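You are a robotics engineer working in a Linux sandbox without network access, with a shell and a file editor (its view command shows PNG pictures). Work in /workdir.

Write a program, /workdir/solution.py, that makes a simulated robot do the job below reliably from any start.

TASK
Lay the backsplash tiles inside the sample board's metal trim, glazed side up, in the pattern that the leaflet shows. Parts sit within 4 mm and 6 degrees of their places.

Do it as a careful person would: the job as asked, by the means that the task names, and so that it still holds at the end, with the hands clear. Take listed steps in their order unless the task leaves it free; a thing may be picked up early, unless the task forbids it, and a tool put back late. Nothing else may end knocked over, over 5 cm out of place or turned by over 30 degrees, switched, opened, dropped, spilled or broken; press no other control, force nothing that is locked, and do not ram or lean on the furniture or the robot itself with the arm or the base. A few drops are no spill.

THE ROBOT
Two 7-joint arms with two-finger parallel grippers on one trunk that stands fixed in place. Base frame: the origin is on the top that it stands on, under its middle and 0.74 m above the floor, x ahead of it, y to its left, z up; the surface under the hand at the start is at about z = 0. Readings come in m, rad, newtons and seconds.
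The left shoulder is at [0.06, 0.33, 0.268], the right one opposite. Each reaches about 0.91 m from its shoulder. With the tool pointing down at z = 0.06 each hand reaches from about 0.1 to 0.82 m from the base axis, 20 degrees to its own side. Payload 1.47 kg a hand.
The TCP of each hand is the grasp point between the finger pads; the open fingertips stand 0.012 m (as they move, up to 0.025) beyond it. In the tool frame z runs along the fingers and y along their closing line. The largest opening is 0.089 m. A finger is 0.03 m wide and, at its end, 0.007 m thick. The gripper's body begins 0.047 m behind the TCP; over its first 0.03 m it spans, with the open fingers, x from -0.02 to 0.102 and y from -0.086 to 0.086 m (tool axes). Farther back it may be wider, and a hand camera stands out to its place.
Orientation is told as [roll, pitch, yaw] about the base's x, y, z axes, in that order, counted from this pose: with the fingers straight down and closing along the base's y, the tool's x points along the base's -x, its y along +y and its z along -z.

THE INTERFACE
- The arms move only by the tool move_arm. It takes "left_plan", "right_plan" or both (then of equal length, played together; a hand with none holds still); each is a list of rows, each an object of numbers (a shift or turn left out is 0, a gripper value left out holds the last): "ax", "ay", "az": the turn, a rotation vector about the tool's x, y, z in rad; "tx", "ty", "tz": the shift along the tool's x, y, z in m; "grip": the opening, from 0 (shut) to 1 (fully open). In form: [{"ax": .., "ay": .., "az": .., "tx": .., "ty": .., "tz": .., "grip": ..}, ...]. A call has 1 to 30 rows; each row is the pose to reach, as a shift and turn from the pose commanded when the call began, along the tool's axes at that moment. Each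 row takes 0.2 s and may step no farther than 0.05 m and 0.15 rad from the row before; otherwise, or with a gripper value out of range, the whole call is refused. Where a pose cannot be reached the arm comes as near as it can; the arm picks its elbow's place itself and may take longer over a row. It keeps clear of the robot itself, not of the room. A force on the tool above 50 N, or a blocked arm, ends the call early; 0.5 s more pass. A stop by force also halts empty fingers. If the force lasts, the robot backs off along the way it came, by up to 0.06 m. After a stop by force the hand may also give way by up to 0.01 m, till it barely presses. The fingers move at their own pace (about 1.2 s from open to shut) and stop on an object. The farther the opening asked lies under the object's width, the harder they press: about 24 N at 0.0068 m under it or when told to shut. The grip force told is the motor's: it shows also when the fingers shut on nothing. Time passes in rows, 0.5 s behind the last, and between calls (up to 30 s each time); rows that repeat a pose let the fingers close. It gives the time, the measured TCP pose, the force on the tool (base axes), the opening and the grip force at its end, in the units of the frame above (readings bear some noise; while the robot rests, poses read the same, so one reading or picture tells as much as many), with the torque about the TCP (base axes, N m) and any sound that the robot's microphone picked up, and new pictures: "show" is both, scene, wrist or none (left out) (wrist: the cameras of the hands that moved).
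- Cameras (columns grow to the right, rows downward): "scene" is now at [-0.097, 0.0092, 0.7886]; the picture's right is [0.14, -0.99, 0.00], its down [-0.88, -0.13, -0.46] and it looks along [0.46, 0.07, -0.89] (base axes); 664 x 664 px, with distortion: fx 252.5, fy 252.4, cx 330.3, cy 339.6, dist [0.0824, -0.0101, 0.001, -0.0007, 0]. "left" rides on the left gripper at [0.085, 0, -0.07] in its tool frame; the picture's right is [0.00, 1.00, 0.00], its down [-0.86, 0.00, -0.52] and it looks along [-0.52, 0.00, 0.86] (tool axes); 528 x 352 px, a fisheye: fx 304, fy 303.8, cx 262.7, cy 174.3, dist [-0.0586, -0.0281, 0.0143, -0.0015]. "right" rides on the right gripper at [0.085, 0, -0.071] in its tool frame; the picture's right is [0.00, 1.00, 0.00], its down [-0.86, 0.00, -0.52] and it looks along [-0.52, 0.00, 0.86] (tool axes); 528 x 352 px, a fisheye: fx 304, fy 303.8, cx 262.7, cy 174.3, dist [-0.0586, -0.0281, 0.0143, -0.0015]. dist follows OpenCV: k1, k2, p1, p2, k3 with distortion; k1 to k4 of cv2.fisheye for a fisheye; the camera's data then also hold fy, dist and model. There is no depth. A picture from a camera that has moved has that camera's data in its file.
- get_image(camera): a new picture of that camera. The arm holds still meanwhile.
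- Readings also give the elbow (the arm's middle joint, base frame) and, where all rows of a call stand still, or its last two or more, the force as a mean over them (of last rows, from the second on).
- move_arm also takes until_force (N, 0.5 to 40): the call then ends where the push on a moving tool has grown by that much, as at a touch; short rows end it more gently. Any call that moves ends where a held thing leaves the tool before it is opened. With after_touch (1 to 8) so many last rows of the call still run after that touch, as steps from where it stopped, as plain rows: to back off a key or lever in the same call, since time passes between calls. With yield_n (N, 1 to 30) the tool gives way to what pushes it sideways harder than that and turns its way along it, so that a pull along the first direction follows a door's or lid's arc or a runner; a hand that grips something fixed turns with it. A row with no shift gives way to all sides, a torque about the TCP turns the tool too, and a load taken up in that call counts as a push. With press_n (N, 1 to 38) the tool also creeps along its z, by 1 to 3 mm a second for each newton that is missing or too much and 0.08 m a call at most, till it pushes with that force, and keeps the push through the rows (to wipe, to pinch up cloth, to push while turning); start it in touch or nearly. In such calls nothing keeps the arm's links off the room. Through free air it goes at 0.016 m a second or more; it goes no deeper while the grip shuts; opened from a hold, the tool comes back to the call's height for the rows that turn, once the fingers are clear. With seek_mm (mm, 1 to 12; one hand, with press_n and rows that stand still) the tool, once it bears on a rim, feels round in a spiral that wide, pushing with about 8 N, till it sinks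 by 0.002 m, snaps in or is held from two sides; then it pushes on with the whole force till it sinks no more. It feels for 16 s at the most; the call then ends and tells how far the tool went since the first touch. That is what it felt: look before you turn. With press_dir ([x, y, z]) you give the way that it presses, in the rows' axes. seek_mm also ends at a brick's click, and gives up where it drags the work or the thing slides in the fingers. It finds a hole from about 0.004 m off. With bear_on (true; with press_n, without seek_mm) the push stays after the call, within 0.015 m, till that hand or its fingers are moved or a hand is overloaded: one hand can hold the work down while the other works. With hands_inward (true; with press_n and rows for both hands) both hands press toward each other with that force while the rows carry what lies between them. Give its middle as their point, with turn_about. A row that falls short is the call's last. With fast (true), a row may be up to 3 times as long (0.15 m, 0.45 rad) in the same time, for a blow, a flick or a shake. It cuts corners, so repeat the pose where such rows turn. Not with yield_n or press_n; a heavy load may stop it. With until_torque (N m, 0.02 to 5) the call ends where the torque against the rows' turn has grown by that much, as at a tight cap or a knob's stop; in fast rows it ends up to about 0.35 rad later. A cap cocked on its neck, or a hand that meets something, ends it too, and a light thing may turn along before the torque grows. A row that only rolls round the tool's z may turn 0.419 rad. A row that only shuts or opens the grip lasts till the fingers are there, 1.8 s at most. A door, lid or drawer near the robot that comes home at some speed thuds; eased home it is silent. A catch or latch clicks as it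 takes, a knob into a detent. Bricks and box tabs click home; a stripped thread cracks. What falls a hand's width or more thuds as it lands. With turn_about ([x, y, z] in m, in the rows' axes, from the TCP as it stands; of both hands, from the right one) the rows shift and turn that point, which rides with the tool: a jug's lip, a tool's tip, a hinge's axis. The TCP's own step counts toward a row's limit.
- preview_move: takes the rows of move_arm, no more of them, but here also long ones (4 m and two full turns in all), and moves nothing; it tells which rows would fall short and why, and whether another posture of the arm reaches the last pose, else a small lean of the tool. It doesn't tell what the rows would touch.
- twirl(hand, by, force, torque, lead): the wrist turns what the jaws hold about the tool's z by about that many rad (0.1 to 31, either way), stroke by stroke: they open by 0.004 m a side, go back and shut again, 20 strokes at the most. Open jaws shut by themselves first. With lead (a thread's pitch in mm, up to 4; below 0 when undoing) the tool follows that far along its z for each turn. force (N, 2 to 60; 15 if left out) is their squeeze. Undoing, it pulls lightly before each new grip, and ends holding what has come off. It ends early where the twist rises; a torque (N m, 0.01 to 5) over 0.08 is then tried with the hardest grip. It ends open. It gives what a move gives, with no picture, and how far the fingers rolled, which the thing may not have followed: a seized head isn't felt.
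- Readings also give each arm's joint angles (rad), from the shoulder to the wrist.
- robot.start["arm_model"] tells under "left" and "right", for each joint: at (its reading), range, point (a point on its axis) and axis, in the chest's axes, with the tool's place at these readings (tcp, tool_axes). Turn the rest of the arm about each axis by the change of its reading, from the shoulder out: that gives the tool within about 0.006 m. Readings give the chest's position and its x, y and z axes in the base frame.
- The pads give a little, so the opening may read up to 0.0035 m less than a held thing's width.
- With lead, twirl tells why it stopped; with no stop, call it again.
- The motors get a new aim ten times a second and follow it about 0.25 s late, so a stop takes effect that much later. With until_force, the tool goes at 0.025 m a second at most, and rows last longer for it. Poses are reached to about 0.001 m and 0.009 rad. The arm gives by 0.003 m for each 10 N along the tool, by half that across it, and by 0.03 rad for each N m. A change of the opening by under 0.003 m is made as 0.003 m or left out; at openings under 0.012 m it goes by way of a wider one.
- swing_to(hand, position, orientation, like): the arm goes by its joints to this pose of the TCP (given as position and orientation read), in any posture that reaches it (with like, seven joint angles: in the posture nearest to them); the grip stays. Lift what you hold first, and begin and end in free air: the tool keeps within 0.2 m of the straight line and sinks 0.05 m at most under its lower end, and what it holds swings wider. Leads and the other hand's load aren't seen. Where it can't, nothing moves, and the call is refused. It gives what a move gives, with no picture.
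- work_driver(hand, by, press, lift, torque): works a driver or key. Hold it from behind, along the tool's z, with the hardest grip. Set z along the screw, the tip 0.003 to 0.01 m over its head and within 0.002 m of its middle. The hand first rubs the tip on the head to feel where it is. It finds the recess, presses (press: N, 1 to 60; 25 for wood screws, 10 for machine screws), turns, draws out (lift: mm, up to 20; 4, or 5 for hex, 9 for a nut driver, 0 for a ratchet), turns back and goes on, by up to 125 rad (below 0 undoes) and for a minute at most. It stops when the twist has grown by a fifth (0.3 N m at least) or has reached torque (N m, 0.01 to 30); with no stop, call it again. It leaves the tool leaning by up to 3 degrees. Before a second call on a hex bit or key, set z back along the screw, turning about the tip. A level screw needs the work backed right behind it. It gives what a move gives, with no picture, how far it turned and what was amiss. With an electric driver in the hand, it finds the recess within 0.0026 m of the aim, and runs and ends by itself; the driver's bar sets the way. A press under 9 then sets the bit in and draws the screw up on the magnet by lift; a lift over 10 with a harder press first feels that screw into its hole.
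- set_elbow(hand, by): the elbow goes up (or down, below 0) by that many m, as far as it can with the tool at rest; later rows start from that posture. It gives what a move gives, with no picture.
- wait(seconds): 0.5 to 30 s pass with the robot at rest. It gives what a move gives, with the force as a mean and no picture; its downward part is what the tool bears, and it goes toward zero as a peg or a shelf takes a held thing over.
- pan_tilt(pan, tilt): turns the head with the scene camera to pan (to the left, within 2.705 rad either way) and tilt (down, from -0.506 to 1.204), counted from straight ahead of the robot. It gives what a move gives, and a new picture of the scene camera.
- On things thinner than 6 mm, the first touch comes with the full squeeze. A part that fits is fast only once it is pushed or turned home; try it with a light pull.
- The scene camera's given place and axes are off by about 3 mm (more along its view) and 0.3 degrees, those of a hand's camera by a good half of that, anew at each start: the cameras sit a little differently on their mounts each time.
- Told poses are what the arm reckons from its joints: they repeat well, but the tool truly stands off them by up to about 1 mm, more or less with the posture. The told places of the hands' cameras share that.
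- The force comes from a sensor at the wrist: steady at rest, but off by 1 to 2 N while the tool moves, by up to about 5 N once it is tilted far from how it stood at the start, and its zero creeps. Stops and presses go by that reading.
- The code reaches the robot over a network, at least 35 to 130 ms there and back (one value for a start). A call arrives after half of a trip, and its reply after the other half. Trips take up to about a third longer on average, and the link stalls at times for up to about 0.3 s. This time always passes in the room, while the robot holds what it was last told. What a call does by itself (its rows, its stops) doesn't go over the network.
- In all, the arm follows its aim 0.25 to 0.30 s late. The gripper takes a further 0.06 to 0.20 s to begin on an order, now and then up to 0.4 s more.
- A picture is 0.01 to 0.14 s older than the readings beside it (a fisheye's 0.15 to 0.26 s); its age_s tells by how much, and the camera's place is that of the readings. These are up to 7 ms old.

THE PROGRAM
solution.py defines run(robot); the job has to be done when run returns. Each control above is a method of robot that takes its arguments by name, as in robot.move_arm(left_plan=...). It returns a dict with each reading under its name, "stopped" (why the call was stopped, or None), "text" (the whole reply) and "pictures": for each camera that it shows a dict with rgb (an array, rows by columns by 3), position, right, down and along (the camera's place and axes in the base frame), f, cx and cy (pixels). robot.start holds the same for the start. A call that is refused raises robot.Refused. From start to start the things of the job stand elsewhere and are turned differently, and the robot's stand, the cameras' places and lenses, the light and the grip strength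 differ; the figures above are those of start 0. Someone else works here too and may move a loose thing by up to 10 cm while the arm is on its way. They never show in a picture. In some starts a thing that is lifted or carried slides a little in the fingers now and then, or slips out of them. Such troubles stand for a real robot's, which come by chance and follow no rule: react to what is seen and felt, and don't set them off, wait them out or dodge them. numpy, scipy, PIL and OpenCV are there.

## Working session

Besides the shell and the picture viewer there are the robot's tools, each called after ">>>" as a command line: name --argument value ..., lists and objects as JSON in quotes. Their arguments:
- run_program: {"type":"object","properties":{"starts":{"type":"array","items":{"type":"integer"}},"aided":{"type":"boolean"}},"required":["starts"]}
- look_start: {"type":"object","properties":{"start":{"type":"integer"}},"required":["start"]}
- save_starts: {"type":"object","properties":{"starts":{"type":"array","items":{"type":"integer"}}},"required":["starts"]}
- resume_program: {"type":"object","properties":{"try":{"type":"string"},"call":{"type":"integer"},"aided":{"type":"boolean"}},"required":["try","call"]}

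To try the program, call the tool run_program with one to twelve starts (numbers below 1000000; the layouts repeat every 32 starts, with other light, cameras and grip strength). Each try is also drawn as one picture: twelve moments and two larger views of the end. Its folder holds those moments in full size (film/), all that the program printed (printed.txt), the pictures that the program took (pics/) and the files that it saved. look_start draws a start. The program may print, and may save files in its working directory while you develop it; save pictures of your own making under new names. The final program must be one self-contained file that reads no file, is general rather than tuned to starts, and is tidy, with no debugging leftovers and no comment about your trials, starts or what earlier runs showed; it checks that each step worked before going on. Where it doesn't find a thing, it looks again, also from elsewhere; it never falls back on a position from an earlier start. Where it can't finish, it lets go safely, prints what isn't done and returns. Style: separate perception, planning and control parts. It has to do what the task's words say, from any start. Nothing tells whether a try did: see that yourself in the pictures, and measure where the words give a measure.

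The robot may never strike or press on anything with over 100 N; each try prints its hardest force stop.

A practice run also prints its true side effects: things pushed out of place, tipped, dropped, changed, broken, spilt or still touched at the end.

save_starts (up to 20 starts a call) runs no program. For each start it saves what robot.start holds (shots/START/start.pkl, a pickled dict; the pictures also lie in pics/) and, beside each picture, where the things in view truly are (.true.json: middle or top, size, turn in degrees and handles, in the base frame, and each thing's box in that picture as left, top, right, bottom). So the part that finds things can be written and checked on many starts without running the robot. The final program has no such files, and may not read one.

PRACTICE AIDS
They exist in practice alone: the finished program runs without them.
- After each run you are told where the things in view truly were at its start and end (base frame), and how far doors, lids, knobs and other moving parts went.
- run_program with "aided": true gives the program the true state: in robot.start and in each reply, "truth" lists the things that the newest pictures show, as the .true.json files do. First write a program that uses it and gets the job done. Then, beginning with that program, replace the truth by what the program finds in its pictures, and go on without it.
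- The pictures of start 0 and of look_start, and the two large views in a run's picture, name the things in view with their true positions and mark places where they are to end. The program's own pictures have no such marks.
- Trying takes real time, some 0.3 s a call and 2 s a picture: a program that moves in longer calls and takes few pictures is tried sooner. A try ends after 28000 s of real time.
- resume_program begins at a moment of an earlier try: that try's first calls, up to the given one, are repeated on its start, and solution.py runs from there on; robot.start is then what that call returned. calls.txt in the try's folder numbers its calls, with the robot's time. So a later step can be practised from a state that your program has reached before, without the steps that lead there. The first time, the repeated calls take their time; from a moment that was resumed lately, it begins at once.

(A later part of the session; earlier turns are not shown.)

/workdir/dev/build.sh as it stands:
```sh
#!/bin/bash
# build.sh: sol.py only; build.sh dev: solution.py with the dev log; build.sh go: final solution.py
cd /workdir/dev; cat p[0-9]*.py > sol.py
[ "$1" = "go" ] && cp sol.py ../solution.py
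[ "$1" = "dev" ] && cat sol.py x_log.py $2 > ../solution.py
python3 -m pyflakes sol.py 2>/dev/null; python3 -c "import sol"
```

```bash
cd /workdir; cat dev/p2b_find.py dev/x_log.py dev/t12.py dev/gd.py dev/tl.py
```

```text
# ----------------------------------------------------------------------------
# Perception: finding the board, the leaflet and the tiles
# ----------------------------------------------------------------------------

LEAST_QUALITY = 0.45


def ramp(value, start, end):
    return np.clip((value - start) / (end - start), 0, 1)


def likeness(kind, colour):
    """How much colours look like a kind of tile, or like the board, from 0 to 1."""
    light, red, blue = np.moveaxis(colour, -1, 0)
    plain = ramp(red, -0.35, -0.25) * ramp(blue, 0.02, 0.1) * ramp(blue, 0.5, 0.35)
    if kind == "green":
        return ramp(red, -0.12, -0.3) * ramp(blue, 0.25, 0.1)
    if kind == "yellow":
        return ramp(blue, -0.12, -0.4) * ramp(red, -0.22, -0.08)
    if kind == "liner":
        return np.maximum(ramp(light, -0.25, -0.7) * ramp(np.hypot(red, blue - 0.1), 0.4, 0.28),
                          0.6 * plain * ramp(light, 0.15, -0.15))
    if kind == "white":
        return plain * ramp(light, -0.15, 0.5)
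    if kind == "flower":
        return ramp(blue, 0.2, 0.38) * ramp(red, -0.08, -0.18)
    return ramp(np.hypot(red, blue), 0.05, 0.12)


def wood_colour(view):
    """The colour of the bare table in this view."""
    colour, seen = view.colours(at_height(area_points(box(0.1, -0.55, 0.55, 0.55), 0.01), 0.0))
    colour = colour[seen] + view.wood
    return np.median(colour[colour[:, 2] < np.percentile(colour[:, 2], 60)], axis=0)


class Chart:
    """The colours on a rectangle in the xy plane of a frame, as one view shows them."""

    def __init__(self, view, plane, area, cell):
        low, high = area.min(axis=0), area.max(axis=0)
        self.cell = cell
        self.points = np.moveaxis(np.mgrid[low[0]:high[0]:cell, low[1]:high[1]:cell], 0, -1)
        flat_points = np.dstack([self.points, np.zeros(self.points.shape[:2])])
        self.colour, self.seen = view.colours(apply(plane, flat_points))

    def peaks(self, scores, apart, count, least):
        size = 2 * int(apart / self.cell) + 1
        cells = np.argwhere((scores == cv2.dilate(scores, np.ones((size, size)))) & (scores > least))
        return sorted(map(tuple, cells), key=lambda cell: -scores[cell])[:count]

    def blobs(self, kind, outline, symmetry, count, least=0.2):
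        """Where an outline holds more of a kind's colour than its surroundings: x, y and yaw, best first."""
        seen = self.seen.astype(np.float32)
        like = likeness(kind, self.colour).astype(np.float32) * seen + 0.3 * (1 - seen)
        margin = 3.5 * self.cell
        half = int((np.linalg.norm(outline, axis=1).max() + margin) / self.cell) + 1
        offsets = np.moveaxis(np.mgrid[-half:half + 1, -half:half + 1], 0, -1) * self.cell
        yaws = np.arange(0, 2 * np.pi / symmetry, 2.6 / half)
        scores = []
        for yaw in yaws:
            out = outside_by(footprint(flat(0, 0, 0, yaw), outline), offsets)
            inside = (out < 0) & (out > (-0.009 if kind == "flower" else -0.03))
            around = (out > 0.5 * self.cell) & (out < margin)
            scores.append(cv2.filter2D(like, -1, (inside / inside.sum() - around / around.sum()).astype(np.float32)))
        best, which = np.max(scores, axis=0), np.argmax(scores, axis=0)
        return [(*self.points[cell], yaws[which[cell]]) for cell in self.peaks(best, 0.02, count, least)]


def planar(shift, turn, height=0.0, tilt=0.0):
    """Sizes for the six parameters of a pose on the table."""
    return [shift, shift, height, tilt, tilt, turn]


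def board_yaws(pose):
    """The board's pose, and the one with its label on the other side of the same plate."""
    return pose, pose @ flat(0, PLATE[:, 1].min() + PLATE[:, 1].max(), 0, np.pi)


def find_board(views, blockers=()):
    middle = PLATE.mean(axis=0)
    fits = []
    for view in views:
        for x, y, yaw in Chart(view, flat(0, 0, PLATE_TOP), SEARCHED, 0.006).blobs("board", PLATE - middle, 2, 3, 0.3):
            for pose in board_yaws(flat(x, y, 0, yaw) @ flat(*-middle)):
                fitter = EdgeFitter([view], BOARD_EDGES, pose, planar(0.01, 0.1), blockers)
                fit = fitter.search(planar(0.012, 0.06)).refine()
                if np.isnan(fit.support[8:12]).sum() <= 1:
                    fits.append((np.nanmean(fit.support[:16]) + label_contrast(view, fit.pose), fit.pose))
    score, pose = max(fits, key=lambda fit: fit[0], default=(0, None))
    return pose if score > 0.5 else None


def label_contrast(view, board):
    """How much yellower the label's place is than the rim across from it."""
    blues = []
    for y in (LABEL[:, 1].mean(), (TRIM_OUTSIDE[:, 1].max() + PLATE[:, 1].max()) / 2):
        colour, seen = view.colours(apply(board, [(x, y, PLATE_TOP) for x in np.linspace(-0.07, 0.07, 15)]))
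        blues.append(np.median(colour[seen, 2]) if seen.any() else np.nan)
    return float(np.clip(np.nan_to_num(blues[1] - blues[0]), -0.15, 0.15))


def plan_picture(cell):
    """The finished board as the leaflet prints it from above."""
    shades = {"green": (-0.6, -0.4, -0.1), "yellow": (-0.2, 0.3, -0.7), "liner": (-1.2, -0.05, 0.1),
              "white": (0.0, -0.05, 0.05), "flower": (-0.4, -0.25, 0.4)}
    points = np.moveaxis(np.mgrid[-0.185:0.185:cell, -0.12:0.12:cell], 0, -1)
    picture = np.zeros((*points.shape[:2], 3), np.float32) + np.float32((0.15, -0.05, 0.1))
    picture[outside_by(PLATE, points) < 0] = (-0.7, -0.05, 0.1)
    for slot in PATTERN:
        picture[outside_by(footprint(slot_pose(slot), KINDS[slot.kind].outline), points) < 0.0005] = shades[slot.kind]
    return cv2.GaussianBlur(picture, (0, 0), 0.8)


def find_leaflet(view):
    """Finds the leaflet by its plan, which has to show the pattern that is going to be laid."""
    cell = 0.002
    plan = plan_picture(cell / LEAFLET_PLAN_SCALE)
    plan_at = apply(SHEET, (*LEAFLET_PLAN_AT, 0.0))
    fits = []
    for yaw in np.radians([-90, -75, -105]):
        plane = flat(0.55, 0, 0, yaw) @ SHEET
        chart = Chart(view, plane, box(-0.6, -0.2, 0.6, 0.3), cell)
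        scores = cv2.matchTemplate(chart.colour, plan, cv2.TM_CCOEFF_NORMED)
        for row, column in chart.peaks(scores, 0.04, 2, 0.5):
            ray = apply(plane, (*chart.points[row + plan.shape[0] // 2, column + plan.shape[1] // 2], 0)) - view.origin
            point = view.origin + ray * (plan_at[2] - view.origin[2]) / ray[2]
            fitter = EdgeFitter([view], LEAFLET_EDGES, flat(*point[:2], 0, yaw) @ flat(*-plan_at[:2]), planar(0.02, 0.2))
            fit = fitter.search(planar(0.025, 0.14)).refine()
            fits.append((fit.quality + scores[row, column], shifted(fit.pose, point - apply(fit.pose, plan_at))))
    score, pose = max(fits, key=lambda fit: fit[0], default=(0, None))
    return pose if score > 1.0 else None


def find_table(view):
    """The table's outline: the searched area, cut off at both sides where the wood ends."""
    chart = Chart(view, np.eye(4), box(0.3, SEARCHED[0, 1], 0.7, SEARCHED[2, 1]), 0.005)
    wooden = ((0.55 - likeness("board", chart.colour)) * chart.seen).sum(axis=0)
    ys = chart.points[0, :, 1]
    right, left = (ys[outward][np.cumsum(wooden[outward]).argmax()]
                   for outward in (np.flatnonzero(ys < -0.35)[::-1], np.flatnonzero(ys > 0.35)))
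    return box(SEARCHED[0, 0], right, SEARCHED[2, 0], left)


def judge_tile(view, kind, fit):
    """The fitted tile with a mark from 0 to 1 for its edges and its colour together."""
    outline = KINDS[kind].outline
    points = area_points(inset(outline, 0.003), 0.004)
    if kind == "flower":
        points = points[outside_by(outline, points) > -0.009]
    colour, seen = view.colours(apply(fit.pose, at_height(points, 0.0)))
    edges = np.fmax(*fit.support.reshape(3, -1)[:2])
    if seen.mean() < 0.4 or np.isnan(edges).sum() > 1:
        return Tile(kind, fit.pose, 0.0)
    shade = np.percentile(likeness(kind, colour[seen]), 65)
    mark = (np.nanmean(edges) + np.nanmin(edges)) / 2 * ramp(shade, 0.0, 0.3) * (0.7 + 0.3 * seen.mean())
    return Tile(kind, fit.pose, float(mark * (0.8 if np.isnan(edges).any() else 1)))


def resting_pose(kind, pose, supports):
    """How a tile over this place lies on what is under it."""
    outline = inset(KINDS[kind].outline, 0.0007)
    place = flat(*pose[:2, 3], 0, yaw_of(pose))
    points = np.vstack([rim_points(outline, 0.002), area_points(outline, 0.006)])
    heights = np.zeros(len(points))
    for solid in supports:
        heights = np.maximum(heights, solid.top * (outside_by(solid.outline, footprint(place, points)) < 0))
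    if np.ptp(heights) < 0.001:
        return shifted(place, (0, 0, heights.max() + THICKNESS))
    slope_x, slope_y, level = linprog([*KINDS[kind].middle, 1], -at_height(points, 1.0), -heights,
                                      bounds=[(-0.6, 0.6), (-0.6, 0.6), (0, 1)]).x
    return place @ frame((0, 0, level + THICKNESS), (np.arctan(slope_y), -np.arctan(slope_x), 0))


def locate_tile(view, kind, guess, supports, shift=0.006, turn=0.1):
    """Fits a tile near a guess, in each way that it could lie there."""
    near = [solid for solid in supports if gap_between(Tile(kind, guess).outline, solid.outline) < 0.006]
    rests = []
    for offset in 0.0035 * np.array([(0, 0), *disc((0, 0), 1.0)[::2]])[:7 if near else 1]:
        rest = resting_pose(kind, shifted(guess, (*offset, 0)), near)
        if all(abs(rest[2, 3] - other[2, 3]) > 0.002 or np.linalg.norm(turn_between(rest, other)) > 0.05
               for other in rests):
            rests.append(rest)
    tiles = []
    for rest in rests:
        ray = guess[:3, 3] - view.origin
        start = frame(view.origin + ray * (rest[2, 3] - view.origin[2]) / ray[2], rest[:3, :3])
        leaning = tilt_of(rest) > 0.02
        fitter = EdgeFitter([view], tile_edges(kind), start, planar(0.01, 0.2, 0.001 * leaning, 0.02 * leaning))
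        tile = judge_tile(view, kind, fitter.search(planar(shift, turn)).refine())
        tile.quality *= 0.9 if leaning else 1.0
        tiles.append(tile)
    return max(tiles, key=lambda tile: tile.quality)


def spot_tiles(view, kinds, area, scene, also_on_board):
    """Candidates for loose tiles of these kinds within an area."""
    supports = Scene(scene.board, scene.leaflet, scene.table, scene.feet, [], scene.laid).supports()
    plate = footprint(scene.board, PLATE)
    found = []
    for height in (THICKNESS, LAID_TOP + 0.005)[:1 + also_on_board]:
        chart = Chart(view, flat(0, 0, height), area, 0.003)
        for kind in kinds:
            outline, symmetry = KINDS[kind].outline, KINDS[kind].symmetry
            for x, y, yaw in chart.blobs(kind, outline, symmetry, 10 if kind == "white" else 5):
                point, guess = np.array([x, y]), flat(x, y, height, yaw)
                off_plate = outside_by(plate, point)
                if (off_plate < 0.01 if height == THICKNESS else off_plate > 0.04) or any(
                        outside_by(solid.outline, point) < 0 for solid in scene.uprights()):
                    continue
                if not any(tile.kind == kind and distance(tile.pose, guess) < 0.012 for tile in scene.laid_tiles()):
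                    found.append(locate_tile(view, kind, guess, supports if also_on_board else [],
                                             0.006, 0.2 if kind == "flower" else 0.1))
    return found


def choose_tiles(candidates, wanted, known=()):
    """The best candidates that aren't each other or a known tile, no more of each kind than wanted."""
    chosen = []
    for tile in sorted(candidates, key=lambda tile: -tile.quality):
        same = any(gap_between(tile.outline, other.outline) < -0.012 and abs(tile.top - other.top) < 0.007
                   or tile.kind == other.kind and distance(tile.pose, other.pose) < 0.02
                   for other in [*chosen, *known])
        if tile.quality > LEAST_QUALITY and not same and sum(t.kind == tile.kind for t in chosen) < wanted[tile.kind]:
            chosen.append(tile)
    return chosen




# ---- development log (not part of the final program)
import json as _json, time as _time, traceback as _tb
_LOG, _TXT = [], []
def _d(p): return 'None' if p is None else '(%.1f %.1f %.1f | %.2f t%.1f)'%(*(p[:3,3]*1000),np.degrees(yaw_of(p)),np.degrees(tilt_of(p)))
def _f(p): return 'None' if p is None else str((p[:3,3]*1000).round(1))+str(np.degrees(Rotation.from_matrix(p[:3,:3]).as_rotvec()).round(1))
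def _say(*a): _TXT.append(' '.join(map(str,a)))
def _fmt(x):
    if isinstance(x,Tile): return f'{x.kind}{_d(x.pose)}q{x.quality:.2f}'
    if isinstance(x,np.ndarray): return _d(x) if x.shape==(4,4) else str(x.round(4))
    if isinstance(x,Arm): return x.name
    if isinstance(x,Carry): return f'Carry {x.side} {_fmt(x.tile)} hold{_d(x.grasp.hold)} o{x.grasp.opening:.3f} c{x.grasp.cost:.2f} to{_d(x.target)} slot {x.slot}'
    if isinstance(x,Drag): return f'Drag {x.side} {_fmt(x.tile)} touch{_d(x.touch)} by {x.shift.round(4)}'
    if isinstance(x,Fit): return f'Fit{_d(x.pose)} mount {_f(x.mount)} q{x.quality:.2f}'
    if isinstance(x,(View,Scene)): return '.'
    if isinstance(x,(list,tuple)): return '['+', '.join(map(_fmt,x))+']' if not (x and isinstance(x[0],Solid)) else '.'
    return str(x)
_depth=[0]
def _trace(owner,name,args=True):
    f=owner[name] if isinstance(owner,dict) else getattr(owner,name)
    def g(*a,**k):
        shown=' '.join(_fmt(x) for x in a if not isinstance(x,Job)) if args else ''
        if not isinstance(owner,dict): _say(' '*_depth[0]+name,shown)
        _depth[0]+=1
        try: r=f(*a,**k)
        finally: _depth[0]-=1
        if isinstance(owner,dict): _say(' '*_depth[0]+name,shown,'->',_fmt(r))
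        elif r is not None: _say(' '*_depth[0]+'->',_fmt(r))
        return r
    if isinstance(owner,dict): owner[name]=g
    else: setattr(owner,name,g)
for _n in 'fill carry drag pick insert seat set_down set_aside lose search peek check_board check_tile refind_board calibrate'.split(): _trace(Job,_n)
for _n in 'calibrate_hand find_board find_leaflet find_table choose_tiles refit_board'.split(): _trace(globals(),_n,False)
for _n in ('refit_held','entry_and_seat'): _trace(globals(),_n)
_update=Job.update
def _upd(self,view,tile,*a,**k):
    b=tile.pose; f=locate_tile(view,tile.kind,tile.pose,self.scene.supports(tile),*(a or (k.get('shift',0.009),k.get('turn',0.12))))
    if f.quality>LEAST_QUALITY: tile.pose=f.pose
    _say(' '*_depth[0]+'update',tile.kind,_d(b),'->',_fmt(f),'on board',_d(inverse(self.scene.board)@f.pose) if self.scene.on_board(f) else '');return f.quality>LEAST_QUALITY
Job.update=_upd
_settle=Arm.settle
def _st(self,pose,*a,**k):
    n=len(_LOG);e=inverse(pose)@self.pose;_settle(self,pose,*a,**k);_say(' '*_depth[0]+'settle',len(_LOG)-n,_f(e),'->',_f(inverse(pose)@self.pose))
Arm.settle=_st
_call=Link.call
def _lcall(self,name,**k):
    try: r=_call(self,name,**k)
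    except self.robot.Refused as e:
        _LOG.append({'name':name,'refused':str(e)});_say(' '*_depth[0]+f'#{len(_LOG)} REFUSED',name,e);raise
    _LOG.append({'name':name,'args':k,'reply':{a:b for a,b in r.items() if a not in('pictures',)}})
    if name=='preview_move' and 'every row is in reach' not in r['text']: _say(' '*_depth[0]+f'#{len(_LOG)} preview:',r['text'][:300])
    if name=='get_image': _say(' '*_depth[0]+f'#{len(_LOG)} picture',k['camera'],'t',self.readings['time_s'])
    if r.get('stopped') or 'press_n' in k or 'sound' in str(r.keys()):
        h='left' if 'left_plan' in k else 'right'
        _say(' '*_depth[0]+f'#{len(_LOG)} stop:',r.get('stopped'),r.get(h+'_position'),'F',r.get(h+'_wrist_force'),'T',r.get(h+'_wrist_torque'),'w',r.get(h+'_grip_width'),[ (a,b) for a,b in r.items() if 'sound' in a])
    return r
Link.call=_lcall
_run=run
def run(robot):
    np.set_printoptions(suppress=True,linewidth=200)
    try: _run(robot)
    except Exception: print(_tb.format_exc()[-900:])
    finally:
        open('trace.txt','w').write('\n'.join(_TXT)+'\n');_json.dump(_LOG,open('log.json','w'),default=lambda o:np.asarray(o).tolist())
        import pickle as _p; _p.dump(robot.start,open('start.pkl','wb'))
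    c=lambda w:sum(l.strip().startswith(w) for l in _TXT)
    print({w:c(w) for w in('carry','drag','set_down','lose','check_board')},'stops',sum('stop:' in l for l in _TXT))
from gd import *
import time,collections
for s in STARTS:
    G=gather(s);V=survey_views(s);C=chains(s);t0=time.time()
    b=find_board(V[:1]);l=find_leaflet(V[0]);tb=find_table(V[0])
    f=calibrate_hand([wview(p) for tag,cam,p,rd in G if tag=='cal' and cam=='left'],b)
    sc=Scene(levelled(f.pose,0),l,tb,[c.base for c in C.values()])
    V[0].pose=V[0].told@calibrate_head(V[0],sc.board);sc.leaflet=find_leaflet(V[0])
    for v in V: v.hide_leaflet(sc.leaflet)
    J=Job.__new__(Job);J.scene=sc;J.note_tiles(V[:3],False);t1=time.time()
    T=true_tiles(s);err=[min(distance(p,t.pose) for k,p in T)*1000 for t in sc.loose]
    print(s,desc(inverse(true_board(s))@f.pose),round(f.quality,2),'table',tb[[0,2],1].round(2),round(np.ptp(tb[:,1]),3),len(err),np.round(err),round(min(t.quality for t in sc.loose),2),round(t1-t0,1))
    at=None;out=[]
    for i,sl in enumerate(PATTERN):
        for k in range(4):
            st=next((x for x in next_steps(sc,C,i,at) if whole_path(C[x.side],sc,C[x.side].rest,x)),None)
            if st is None: out.append('NONE');break
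            at=st.side
            if isinstance(st,Drag): out.append(f'drag{st.shift.round(2)}t{tilt_of(st.touch):.2f}');st.tile.pose=shifted(st.tile.pose,(*st.shift,0))
            elif st.slot is None: out.append('hand'+at[0]);st.tile.pose=st.target
            else: out.append(at[0]+('%.1f'%st.grasp.cost if st.grasp.cost>0.05 else ''));sc.loose.remove(st.tile);sc.laid[i]=slot_pose(sl,entry_and_seat(sc,i)[1]);break
    print('   ',' '.join(out),round(time.time()-t1,1))
    if s==0:
        for i in range(11):
            s2=Scene(sc.board,0,0,0,[],{k:v for k,v in sc.laid.items() if k<i});e,t=entry_and_seat(s2,i);print(i,e*1000,pocket_gaps(s2,i,e).min().round(4),t*1000,pocket_gaps(s2,i,t).min().round(4))
from tl import *
def gather(s):
    fs=sorted(f for f in glob.glob(f'/workdir/keep/g/{s}/*.png') if '/000_' not in f)
    log=json.load(open(f'/workdir/keep/g/{s}/log.json'))
    return [(tag,cam,load(f),rd) for f,(tag,cam,rd) in zip(fs,log)]
def true_board(s):
    t=[t for t in truth(s) if 'board' in t['name']][0]
    return flat(*t['centre'][:2],0,np.radians(t['yaw']))@flat(0,0.005)
def chains(s):
    d=pickle.load(open(f'/workdir/shots/{s}/start.pkl','rb'))
    return {n:Chain(d['arm_model'][n],d['chest position']) for n in ('left','right')}
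STARTS=[0,1,2,3,4,5,6,7,8,10,11,12,13,14]
def survey_views(s):
    G=gather(s);C=chains(s);V=[]
    for tag,cam,p,rd in G:
        if tag not in('rest','ahead'): continue
        v=View(p) if cam=='scene' else wview(p)
        for n in C: v.hide_arm(C[n].bones(rd[n+'_joint angles']))
        v.wood=wood_colour(v); v.name=cam+'_'+tag; V.append(v)
    return V
def true_tiles(s):
    T=[]
    for t in truth(s):
        k={'mini':'white','line':'liner','flow':'flower','angl':'angled'}.get(t['name'][:4])
        if k: T.append((k,flat(*t['centre'][:2],0.012,np.radians(t['yaw']))))
    return T
from sol import *
import sol, glob, pickle, json
from cam import load
from truth import truth
from PIL import Image
np.set_printoptions(precision=2,suppress=True,linewidth=160)
CAM_IN_TOOL=frame((0.085,0,-0.0705),np.array([[0,1,0],[-0.856,0,-0.517],[-0.517,0,0.856]]).T)
def wview(f,opening=0.0887,mount=np.eye(4)):
    v=View(load(f) if isinstance(f,str) else f,mount); v.tool=v.told@inverse(CAM_IN_TOOL); v.hide_fingers(v.tool,opening); return v
def draw(v,items,scale=2,mount=np.eye(4),mask=True):
    im=cv2.resize(v.rgb.astype(np.uint8),None,fx=scale,fy=scale,interpolation=cv2.INTER_CUBIC)
    if mask:
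        cs,_=cv2.findContours(cv2.resize(v.hidden,None,fx=scale,fy=scale,interpolation=cv2.INTER_NEAREST),cv2.RETR_LIST,cv2.CHAIN_APPROX_NONE); cv2.drawContours(im,cs,-1,(0,90,255),1)
    for edges,pose in items:
        s=EdgeSamples(v,v.pose@mount,v.hidden,edges,pose,2)
        sc,_=s.match(np.zeros(len(s.points)),1.0)
        for p,q in zip(s.pixels,sc):
            x,y=np.round((p+0.5)*scale-0.5).astype(int); cv2.circle(im,(int(x),int(y)),1,(0,255,0) if q>0.4 else (255,0,0),-1)
    return im
def save(ims,cols=2,name='z'):
    h=max(i.shape[0] for i in ims);w=max(i.shape[1] for i in ims)
    W=np.zeros((h*((len(ims)+cols-1)//cols),w*cols,3),np.uint8)
    for k,i in enumerate(ims): W[(k//cols)*h:(k//cols)*h+i.shape[0],(k%cols)*w:(k%cols)*w+i.shape[1]]=i
    Image.fromarray(W).save(f'/workdir/pics/{name}.png')
def desc(p): return '(%.1f %.1f %.1f | %.2f tilt %.2f)'%(*(p[:3,3]*1000),np.degrees(yaw_of(p)),np.degrees(tilt_of(p)))
def mdesc(m): return str(m[:3,3]*1000)+str(np.degrees(Rotation.from_matrix(m[:3,:3]).as_rotvec()))
def edge_res(views,edges,fit):
    R={}
    for v in views:
        s=EdgeSamples(v,v.pose@fit.mount,v.hidden,edges,fit.pose,4)
        if not len(s.points): continue
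        sc,mi=s.match(np.zeros(len(s.points)),1.5)
        inw=np.array([edges[e].inward for e in s.edge])
        g=((v.project(apply(fit.pose,s.points+1e-3*inw),v.pose@fit.mount)-s.pixels)*s.normal).sum(1)
        for e in set(s.edge):
            k=(s.edge==e)&(sc>0.3)
            if k.sum()>3: R.setdefault(int(e),[]).append(round(float(np.median(mi[k]/g[k])),2))
    return dict(sorted(R.items()))
```

```bash
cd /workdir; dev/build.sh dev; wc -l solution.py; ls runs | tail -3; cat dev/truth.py
```

```text
1843 solution.py
010_start6
010_start7
010_start8
import json, numpy as np
def truth(s):
    th={}
    for c in ['scene','left','right']:
        for t in json.load(open(f'/workdir/shots/{s}/pics/000_{c}.true.json'))['things']:
            th[(t['name'],tuple(t['centre']))]=t
    return list(th.values())
def corners(t):
    a=np.radians(t['yaw']);R=np.array([[np.cos(a),-np.sin(a)],[np.sin(a),np.cos(a)]])
    return np.array(t['centre'][:2])+(np.array([[-1,-1],[1,-1],[1,1],[-1,1]])*np.array(t['size'][:2])/2)@R.T
```

>>> run_program --starts '[0,2,3]'

```text
start 0: the program ran to its end; ended at 478 s after 570 calls; force stops 0; side effects: none; picture: runs/011_start0/film.png
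truly, at the start (base frame, m): tile sample board middle [0.276, 0.047, 0.015], turned 178.0 degrees; angled tile middle [0.375, -0.184, 0.006], turned -20.0 degrees; angled tile middle [0.535, 0.438, 0.006], turned -91.0 degrees; liner tile middle [0.264, -0.367, 0.006], turned -92.0 degrees; mini subway tile middle [0.232, 0.308, 0.006], turned -126.0 degrees; mini subway tile middle [0.243, -0.222, 0.006], turned -87.0 degrees; flower tile middle [0.516, 0.342, 0.006], turned -92.0 degrees; mini subway tile middle [0.408, 0.296, 0.006], turned 129.0 degrees; mini subway tile middle [0.481, -0.161, 0.006], turned 26.0 degrees; liner tile middle [0.439, 0.557, 0.006], turned -136.0 degrees; angled tile middle [0.444, -0.333, 0.006], turned -36.0 degrees; angled tile middle [0.17, 0.431, 0.006], turned -72.0 degrees; leaflet middle [0.667, 0.072, 0.133], turned -90.0 degrees
truly, at the end (base frame, m): tile sample board middle [0.276, 0.047, 0.015], turned 178.0 degrees; angled tile middle [0.4, 0.064, 0.026], turned 178.0 degrees; angled tile middle [0.151, 0.071, 0.026], turned 178.0 degrees; liner tile middle [0.362, 0.039, 0.026], turned -2.0 degrees; mini subway tile middle [0.226, 0.068, 0.026], turned 178.0 degrees; mini subway tile middle [0.249, -0.008, 0.026], turned -91.0 degrees; flower tile middle [0.275, 0.042, 0.026], turned 178.0 degrees; mini subway tile middle [0.323, 0.014, 0.026], turned -1.0 degrees; mini subway tile middle [0.302, 0.091, 0.026], turned 89.0 degrees; liner tile middle [0.187, 0.045, 0.026], turned 178.0 degrees; angled tile middle [0.4, 0.013, 0.026], turned -2.0 degrees; angled tile middle [0.225, 0.487, 0.006], turned -72.0 degrees
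Not done: the green tile of step 11 couldn't be laid. Tiles not laid: 11 (green).
{'carry': 11, 'drag': 6, 'set_down': 0, 'lose': 1, 'check_board': 0} stops 12

start 2: the program ran to its end; ended at 779 s after 552 calls; force stops 0; side effects: none; picture: runs/011_start2/film.png
truly, at the start (base frame, m): tile sample board middle [0.324, 0.109, 0.015], turned -94.0 degrees; angled tile middle [0.254, -0.185, 0.006], turned -61.0 degrees; angled tile middle [0.472, 0.446, 0.006], turned -103.0 degrees; liner tile middle [0.441, -0.348, 0.006], turned 33.0 degrees; mini subway tile middle [0.325, 0.378, 0.006], turned -110.0 degrees; mini subway tile middle [0.261, -0.347, 0.006], turned 23.0 degrees; flower tile middle [0.524, 0.054, 0.006], turned 126.0 degrees; mini subway tile middle [0.484, 0.355, 0.006], turned -97.0 degrees; mini subway tile middle [0.423, -0.122, 0.006], turned 87.0 degrees; liner tile middle [0.478, 0.572, 0.006], turned -60.0 degrees; angled tile middle [0.566, -0.225, 0.006], turned -64.0 degrees; angled tile middle [0.153, 0.494, 0.006], turned -26.0 degrees; leaflet middle [0.681, 0.07, 0.133], turned -89.0 degrees
truly, at the end (base frame, m): tile sample board middle [0.324, 0.109, 0.015], turned -94.0 degrees; angled tile middle [0.312, 0.235, 0.026], turned -94.0 degrees; angled tile middle [0.365, 0.233, 0.026], turned 86.0 degrees; liner tile middle [0.325, 0.021, 0.026], turned 87.0 degrees; mini subway tile middle [0.379, 0.08, 0.026], turned 177.0 degrees; mini subway tile middle [0.301, 0.06, 0.026], turned 87.0 degrees; flower tile middle [0.33, 0.107, 0.026], turned 86.0 degrees; mini subway tile middle [0.359, 0.156, 0.026], turned -94.0 degrees; mini subway tile middle [0.282, 0.135, 0.026], turned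 175.0 degrees; liner tile middle [0.336, 0.195, 0.026], turned -93.0 degrees; angled tile middle [0.296, -0.015, 0.026], turned -94.0 degrees; angled tile middle [0.347, -0.018, 0.026], turned 86.0 degrees
Not done: the liner tile of step 9 couldn't be laid. Tiles not laid: 9 (liner).
{'carry': 17, 'drag': 16, 'set_down': 1, 'lose': 6, 'check_board': 2} stops 27

start 3: the program ran to its end; ended at 243 s after 162 calls; force stops 0; side effects: none; picture: runs/011_start3/film.png
truly, at the start (base frame, m): tile sample board middle [0.349, 0.0, 0.015], turned -90.0 degrees; angled tile middle [0.112, -0.175, 0.006], turned -53.0 degrees; angled tile middle [0.407, 0.278, 0.006], turned 149.0 degrees; liner tile middle [0.359, -0.381, 0.006], turned 87.0 degrees; mini subway tile middle [0.491, 0.516, 0.006], turned 50.0 degrees; mini subway tile middle [0.356, -0.301, 0.006], turned -78.0 degrees; flower tile middle [0.518, 0.01, 0.006], turned 6.0 degrees; mini subway tile middle [0.516, 0.184, 0.006], turned -29.0 degrees; mini subway tile middle [0.357, -0.222, 0.006], turned 95.0 degrees; liner tile middle [0.368, 0.425, 0.006], turned 35.0 degrees; angled tile middle [0.489, -0.273, 0.006], turned 179.0 degrees; angled tile middle [0.215, 0.266, 0.006], turned -5.0 degrees; leaflet middle [0.679, -0.02, 0.133], turned -90.0 degrees
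truly, at the end (base frame, m): tile sample board middle [0.349, 0.0, 0.015], turned -90.0 degrees; angled tile middle [0.112, -0.175, 0.006], turned -53.0 degrees; angled tile middle [0.381, 0.125, 0.026], turned 90.0 degrees; liner tile middle [0.359, -0.381, 0.006], turned 87.0 degrees; mini subway tile middle [0.491, 0.516, 0.006], turned 50.0 degrees; mini subway tile middle [0.356, -0.301, 0.006], turned -78.0 degrees; flower tile middle [0.518, 0.01, 0.006], turned 6.0 degrees; mini subway tile middle [0.516, 0.184, 0.006], turned -29.0 degrees; mini subway tile middle [0.357, -0.222, 0.006], turned 95.0 degrees; liner tile middle [0.355, 0.087, 0.026], turned -90.0 degrees; angled tile middle [0.489, -0.273, 0.006], turned 179.0 degrees; angled tile middle [0.329, 0.125, 0.026], turned -90.0 degrees
Not done: the liner tile of step 3 couldn't be laid. Tiles not laid: 3 (liner), 4 (white), 5 (white), 6 (flower), 7 (white), 8 (white), 9 (liner), 10 (yellow), 11 (green).
{'carry': 5, 'drag': 8, 'set_down': 0, 'lose': 0, 'check_board': 0} stops 16
```

```bash
cd /workdir; cut -c1-260 runs/011_start3/trace.txt | head -120
```

```text
#5 picture scene t 8.8
#6 picture left t 8.8
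#7 picture right t 8.8
find_board  -> (358.4 2.0 0.0 | -90.26 t0.0)
find_leaflet  -> (590.8 -20.7 0.0 | -90.24 t0.0)
find_table  -> [[-0.06  -0.615]
 [ 0.78  -0.615]
 [ 0.78   0.62 ]
 [-0.06   0.62 ]]
calibrate left
 #9 picture left t 13.1
 #11 picture left t 16.3
 #13 picture left t 19.5
 calibrate_hand  -> Fit(355.3 0.8 0.0 | -90.10 t0.0) mount [2.2 0.8 2.3][-0.2  0.1 -0. ] q0.82
-> True
calibrate right
 #16 picture right t 31.3
 #18 picture right t 34.5
 #20 picture right t 37.7
 calibrate_hand  -> Fit(353.9 0.3 -0.0 | -89.91 t0.0) mount [-0.2  0.2  0.1][-0.1  0.2  0.1] q0.80
-> True
#22 picture scene t 42.1
#23 picture scene t 42.1
find_leaflet  -> (584.6 -22.1 0.0 | -89.93 t0.0)
#24 picture scene t 42.1
#25 picture left t 42.1
#26 picture right t 42.1
choose_tiles  -> [white(355.3 -300.2 12.0 | 102.57 t0.0)q0.99, white(355.2 -221.9 12.0 | 95.01 t0.0)q0.98, liner(357.9 -380.9 12.0 | 88.15 t0.0)q0.97, white(514.6 183.7 12.0 | 150.48 t0.0)q0.97, white(489.1 514.3 12.0 | 49.93 t0.0)q0.96, liner(367.8 425.3 12.0
fill 0
 carry right Carry right green(214.5 266.9 12.0 | -4.14 t0.0)q0.90 hold(0.0 -16.0 18.6 | 90.00 t0.0) o0.063 c0.00 to(328.3 125.3 32.0 | -89.91 t0.0) slot 0
  pick right green(214.5 266.9 12.0 | -4.14 t0.0)q0.90 [(0.0 -16.0 18.6 | 90.00 t0.0), 0.063, 0.0]
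   #29 picture right t 50.7
   update green (214.5 266.9 12.0 | -4.14 t0.0) -> green(213.7 266.2 12.0 | -4.97 t0.0)q0.73 on board 
   settle 0 [ 0.2 -0.  -0.6][ 0.1  0.3 -0.3] -> [ 0.2 -0.  -0.6][ 0.1  0.3 -0.3]
  -> (15.8 -0.0 19.5 | 90.00 t0.0)
  insert right green(213.7 266.2 12.0 | -4.97 t0.0)q0.90 (15.8 -0.0 19.5 | 90.00 t0.0) 0
   #34 picture right t 59.4
   refit_held . green (327.5 125.2 60.0 | -90.21 t0.1) -> (326.9 125.1 58.8 | -90.25 t1.8)
   refit_board  -> (354.0 1.2 0.0 | -89.81 t0.0)
   entry_and_seat . 0 -> [[0.0019 0.0015], [ 0.0001 -0.0011]]
   settle 0 [-0.1  0.2  0.2][-0.2  0.2  0. ] -> [-0.1  0.2  0.2][-0.2  0.2  0. ]
  -> [(15.2 0.1 20.7 | 90.04 t1.8), True]
  seat right green(213.7 266.2 12.0 | -4.97 t0.0)q0.90 (15.2 0.1 20.7 | 90.04 t1.8) 0
   #37 picture right t 62.5
   refit_held . green (329.9 124.1 36.3 | -89.73 t0.3) -> (329.8 124.2 36.3 | -89.76 t0.3)
   refit_board  -> (353.7 1.0 0.0 | -89.77 t0.0)
   entry_and_seat . 0 -> [[0.0019 0.0015], [ 0.0001 -0.0011]]
   settle 1 [2.9 1.5 0.5][-0.2  0.2 -0. ] -> [0.4 0.1 0.3][ 0.3  0.2 -0. ]
   #41 picture right t 66.4
   refit_board  -> (353.8 0.9 0.0 | -89.80 t0.0)
   update green (327.3 125.7 32.0 | -89.76 t0.0) -> green(327.0 125.2 32.0 | -90.54 t0.0)q0.68 on board (-124.4 -26.3 32.0 | -0.74 t0.0)
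fill 1
 carry left Carry left yellow(406.1 278.5 12.0 | 148.89 t0.0)q0.93 hold(0.0 -16.0 18.6 | -90.00 t0.0) o0.063 c0.00 to(378.7 126.0 32.0 | 90.20 t0.0) slot 1
  pick left yellow(406.1 278.5 12.0 | 148.89 t0.0)q0.93 [(0.0 -16.0 18.6 | -90.00 t0.0), 0.063, 0.0]
   #45 picture left t 73.8
   update yellow (406.1 278.5 12.0 | 148.89 t0.0) -> yellow(406.5 278.8 12.0 | 148.72 t0.0)q0.91 on board 
   update liner (367.8 425.3 12.0 | 34.20 t0.0) -> liner(368.0 427.1 12.0 | 34.80 t0.0)q0.64 on board 
   settle 1 [-0.7 -0.5  0.7][-0.  -0.3 -0.2] -> [-0.   0.7 -0.6][-0.2  0.1  0.1]
  -> (-15.9 0.0 19.3 | -90.00 t0.0)
  insert left yellow(406.5 278.8 12.0 | 148.72 t0.0)q0.93 (-15.9 0.0 19.3 | -90.00 t0.0) 1
   #51 picture left t 83.4
   refit_held . yellow (378.7 125.6 58.4 | 89.98 t0.1) -> (378.8 126.3 58.4 | 89.79 t0.1)
   refit_board  -> (356.1 0.7 0.0 | -90.04 t0.0)
   entry_and_seat . 1 -> [[ 0.0003 -0.0001], [-0.0007  0.0005]]
   settle 6 [-0.1  0.3 -0.5][ 0.  -0.1  0.1] -> [-0.6  0.1 -0.6][-0.1  0.2  0.2]
  -> [(-15.9 -0.7 19.3 | -89.81 t0.0), True]
  seat left yellow(406.5 278.8 12.0 | 148.72 t0.0)q0.93 (-15.9 -0.7 19.3 | -89.81 t0.0) 1
   #60 picture left t 91.2
   refit_held . yellow (381.9 125.9 36.5 | 89.79 t0.1) -> (381.9 126.1 36.5 | 89.84 t0.1)
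   refit_board  -> (355.6 1.0 0.0 | -90.22 t0.0)
   entry_and_seat . 1 -> [[ 0.0003 -0.0001], [-0.0007  0.0005]]
   settle 2 [-0.1  0.5  0.6][ 0.   0.1 -0.1] -> [-0.1 -0.2 -0.2][-0.1 -0.4 -0.2]
   #65 picture left t 95.6
   refit_board  -> (355.1 1.2 0.0 | -90.19 t0.0)
   update yellow (381.2 126.9 32.0 | 89.98 t0.0) -> yellow(382.2 126.7 35.3 | 91.48 t3.1)q0.71 on board (-125.6 26.6 35.3 | -178.33 t3.1)
 entry_and_seat . 1 -> [[ 0.0003 -0.0001], [-0.0007  0.0005]]
 drag left Drag left yellow(382.2 126.7 35.3 | 91.48 t3.1)q0.93 touch(385.7 130.8 59.9 | 58.49 t0.0) by [-0.0007  0.0001]
  #68 stop: stopped in row 13 (left hand): the force on the tool changed by as much as was asked; the commanded pose now lies on the row's line, as far along as the tool got [0.3853, 0.1302, 0.0563] F [-0.1, -0.2, 0.2] T [0.04, -0.02, 0.0] w 0.0 []
  #69 stop: None [0.3853, 0.1303, 0.0562] F [-1.4, 2.4, 8.4] T [0.06, 0.03, -0.02] w 0.0 []
  peek [0.3822 0.1268 0.0353] 0.14 left
   #73 picture left t 107.9
  -> .
  update yellow (382.2 126.8 35.3 | 91.48 t3.1) -> yellow(381.1 125.4 32.0 | 90.46 t0.0)q0.88 on board (-124.3 25.5 32.0 | -179.35 t0.0)
fill 2
 carry left Carry left liner(368.0 427.1 12.0 | 34.80 t0.0)q0.96 hold(0.0 0.0 20.7 | 90.00 t0.0) o0.038 c0.00 to(355.4 88.7 32.0 | -90.19 t0.0) slot 2
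  pick left liner(368.0 427.1 12.0 | 34.80 t0.0)q0.96 [(0.0 0.0 20.7 | 90.00 t0.0), 0.038, 0.0]
   #76 picture left t 113.6
   update liner (368.0 427.1 12.0 | 34.80 t0.0) -> liner(368.3 425.7 12.0 | 34.69 t0.0)q0.89 on board 
   settle 0 [-0.4  0.1 -0.2][-0.2 -0.   0.3] -> [-0.4  0.1 -0.2][-0.2 -0.   0.3]
  -> (0.4 0.0 20.9 | 90.00 t0.0)
  insert left liner(368.3 425.7 12.0 | 34.69 t0.0)q0.96 (0.4 0.0 20.9 | 90.00 t0.0) 2
   #81 picture left t 123.1
   refit_held . liner (356.1 88.3 59.1 | -90.09 t0.2) -> (356.2 88.9 59.1 | -90.24 t0.2)
   refit_board  -> (355.5 1.6 0.0 | -90.13 t0.0)
   entry_and_seat . 2 -> [[0.0033 0.0001], [0.0001 0.0001]]
   settle 1 [-0.2 -1.   0.8][ 0.  -0.1  0.1] -> [ 0.3  0.1 -0.3][ 0.  -0.1  0.1]
  -> [(0.4 -0.6 20.9 | 90.15 t0.0), True]
  seat left liner(368.3 425.7 12.0 | 34.69 t0.0)q0.96 (0.4 -0.6 20.9 | 90.15 t0.0) 2
   #85 picture left t 126.8
   refit_held . liner (355.8 85.7 37.3 | -89.94 t0.2) -> (355.0 85.9 37.3 | -89.97 t0.2)
   refit_board  -> (354.7 1.5 0.0 | -90.28 t0.0)
   entry_and_seat . 2 -> [[0.0033 0.0001], [0.0001 0.0001]]
   settle 3 [-0.3  3.   0.3][ 0.   0.2 -0.3] -> [-0.1  0.1 -0.2][ 0.   0.2 -0. ]
   #91 picture left t 131.9
   refit_board  -> (355.0 1.1 0.0 | -90.14 t0.0)
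   update liner (355.3 88.4 32.0 | -90.13 t0.0) -> liner(355.4 90.1 35.4 | -90.49 t3.0)q0.69 on board (-89.0 0.2 35.4 | -0.35 t3.0)
 entry_and_seat . 2 -> [[0.0033 0.0001], [0.0001 0.0001]]
 drag left Drag left liner(355.4 90.1 35.4 | -90.49 t3.0)q0.96 touch(353.4 90.1 59.7 | 50.67 t0.0) by [-0.0001 -0.0016]
  #94 stop: stopped in row 12 (left hand): the force on the tool changed by as much as was asked; the commanded pose now lies on the row's line, as far along as the tool got [0.3538, 0.0896, 0.0563] F [-0.9, 0.4, 2.0] T [0.02, -0.06, 0.0] w 0.0 []
  #95 stop: None [0.3537, 0.0879, 0.0562] F [-3.4, 4.5, 10.8] T [0.13, 0.06, 0.01] w 0.0 []
  peek [0.3553 0.0884 0.0354] 0.14 left
   #99 picture left t 143.9
  -> .
  update liner (355.3 88.4 35.4 | -90.49 t3.0) -> liner(356.7 89.0 36.0 | -91.00 t2.6)q0.82 on board (-87.9 1.5 36.0 | -0.86 t2.6)
 entry_and_seat . 2 -> [[0.0033 0.0001], [0.0001 0.0001]]
 drag left Drag left liner(356.7 89.0 36.0 | -91.00 t2.6)q0.96 touch(354.7 89.0 60.4 | 50.67 t0.0) by [-0.0014 -0.0005]
  #102 stop: stopped in row 13 (left hand): the force on the tool changed by as much as was asked; the commanded pose now lies on the row's line, as far along as the tool got [0.3549, 0.0891, 0.0562] F [-0.2, -0.3, 0.3] T [0.05, -0.02, 0.0] w 0.0 []
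  #103 stop: None [0.3549, 0.089, 0.0562] F [0.2, 1.4, 5.3] T [0.06, 0.04, -0.04] w 0.0 []
  peek [0.3567 0.0889 0.036 ] 0.14 left
   #107 picture left t 157.2
```

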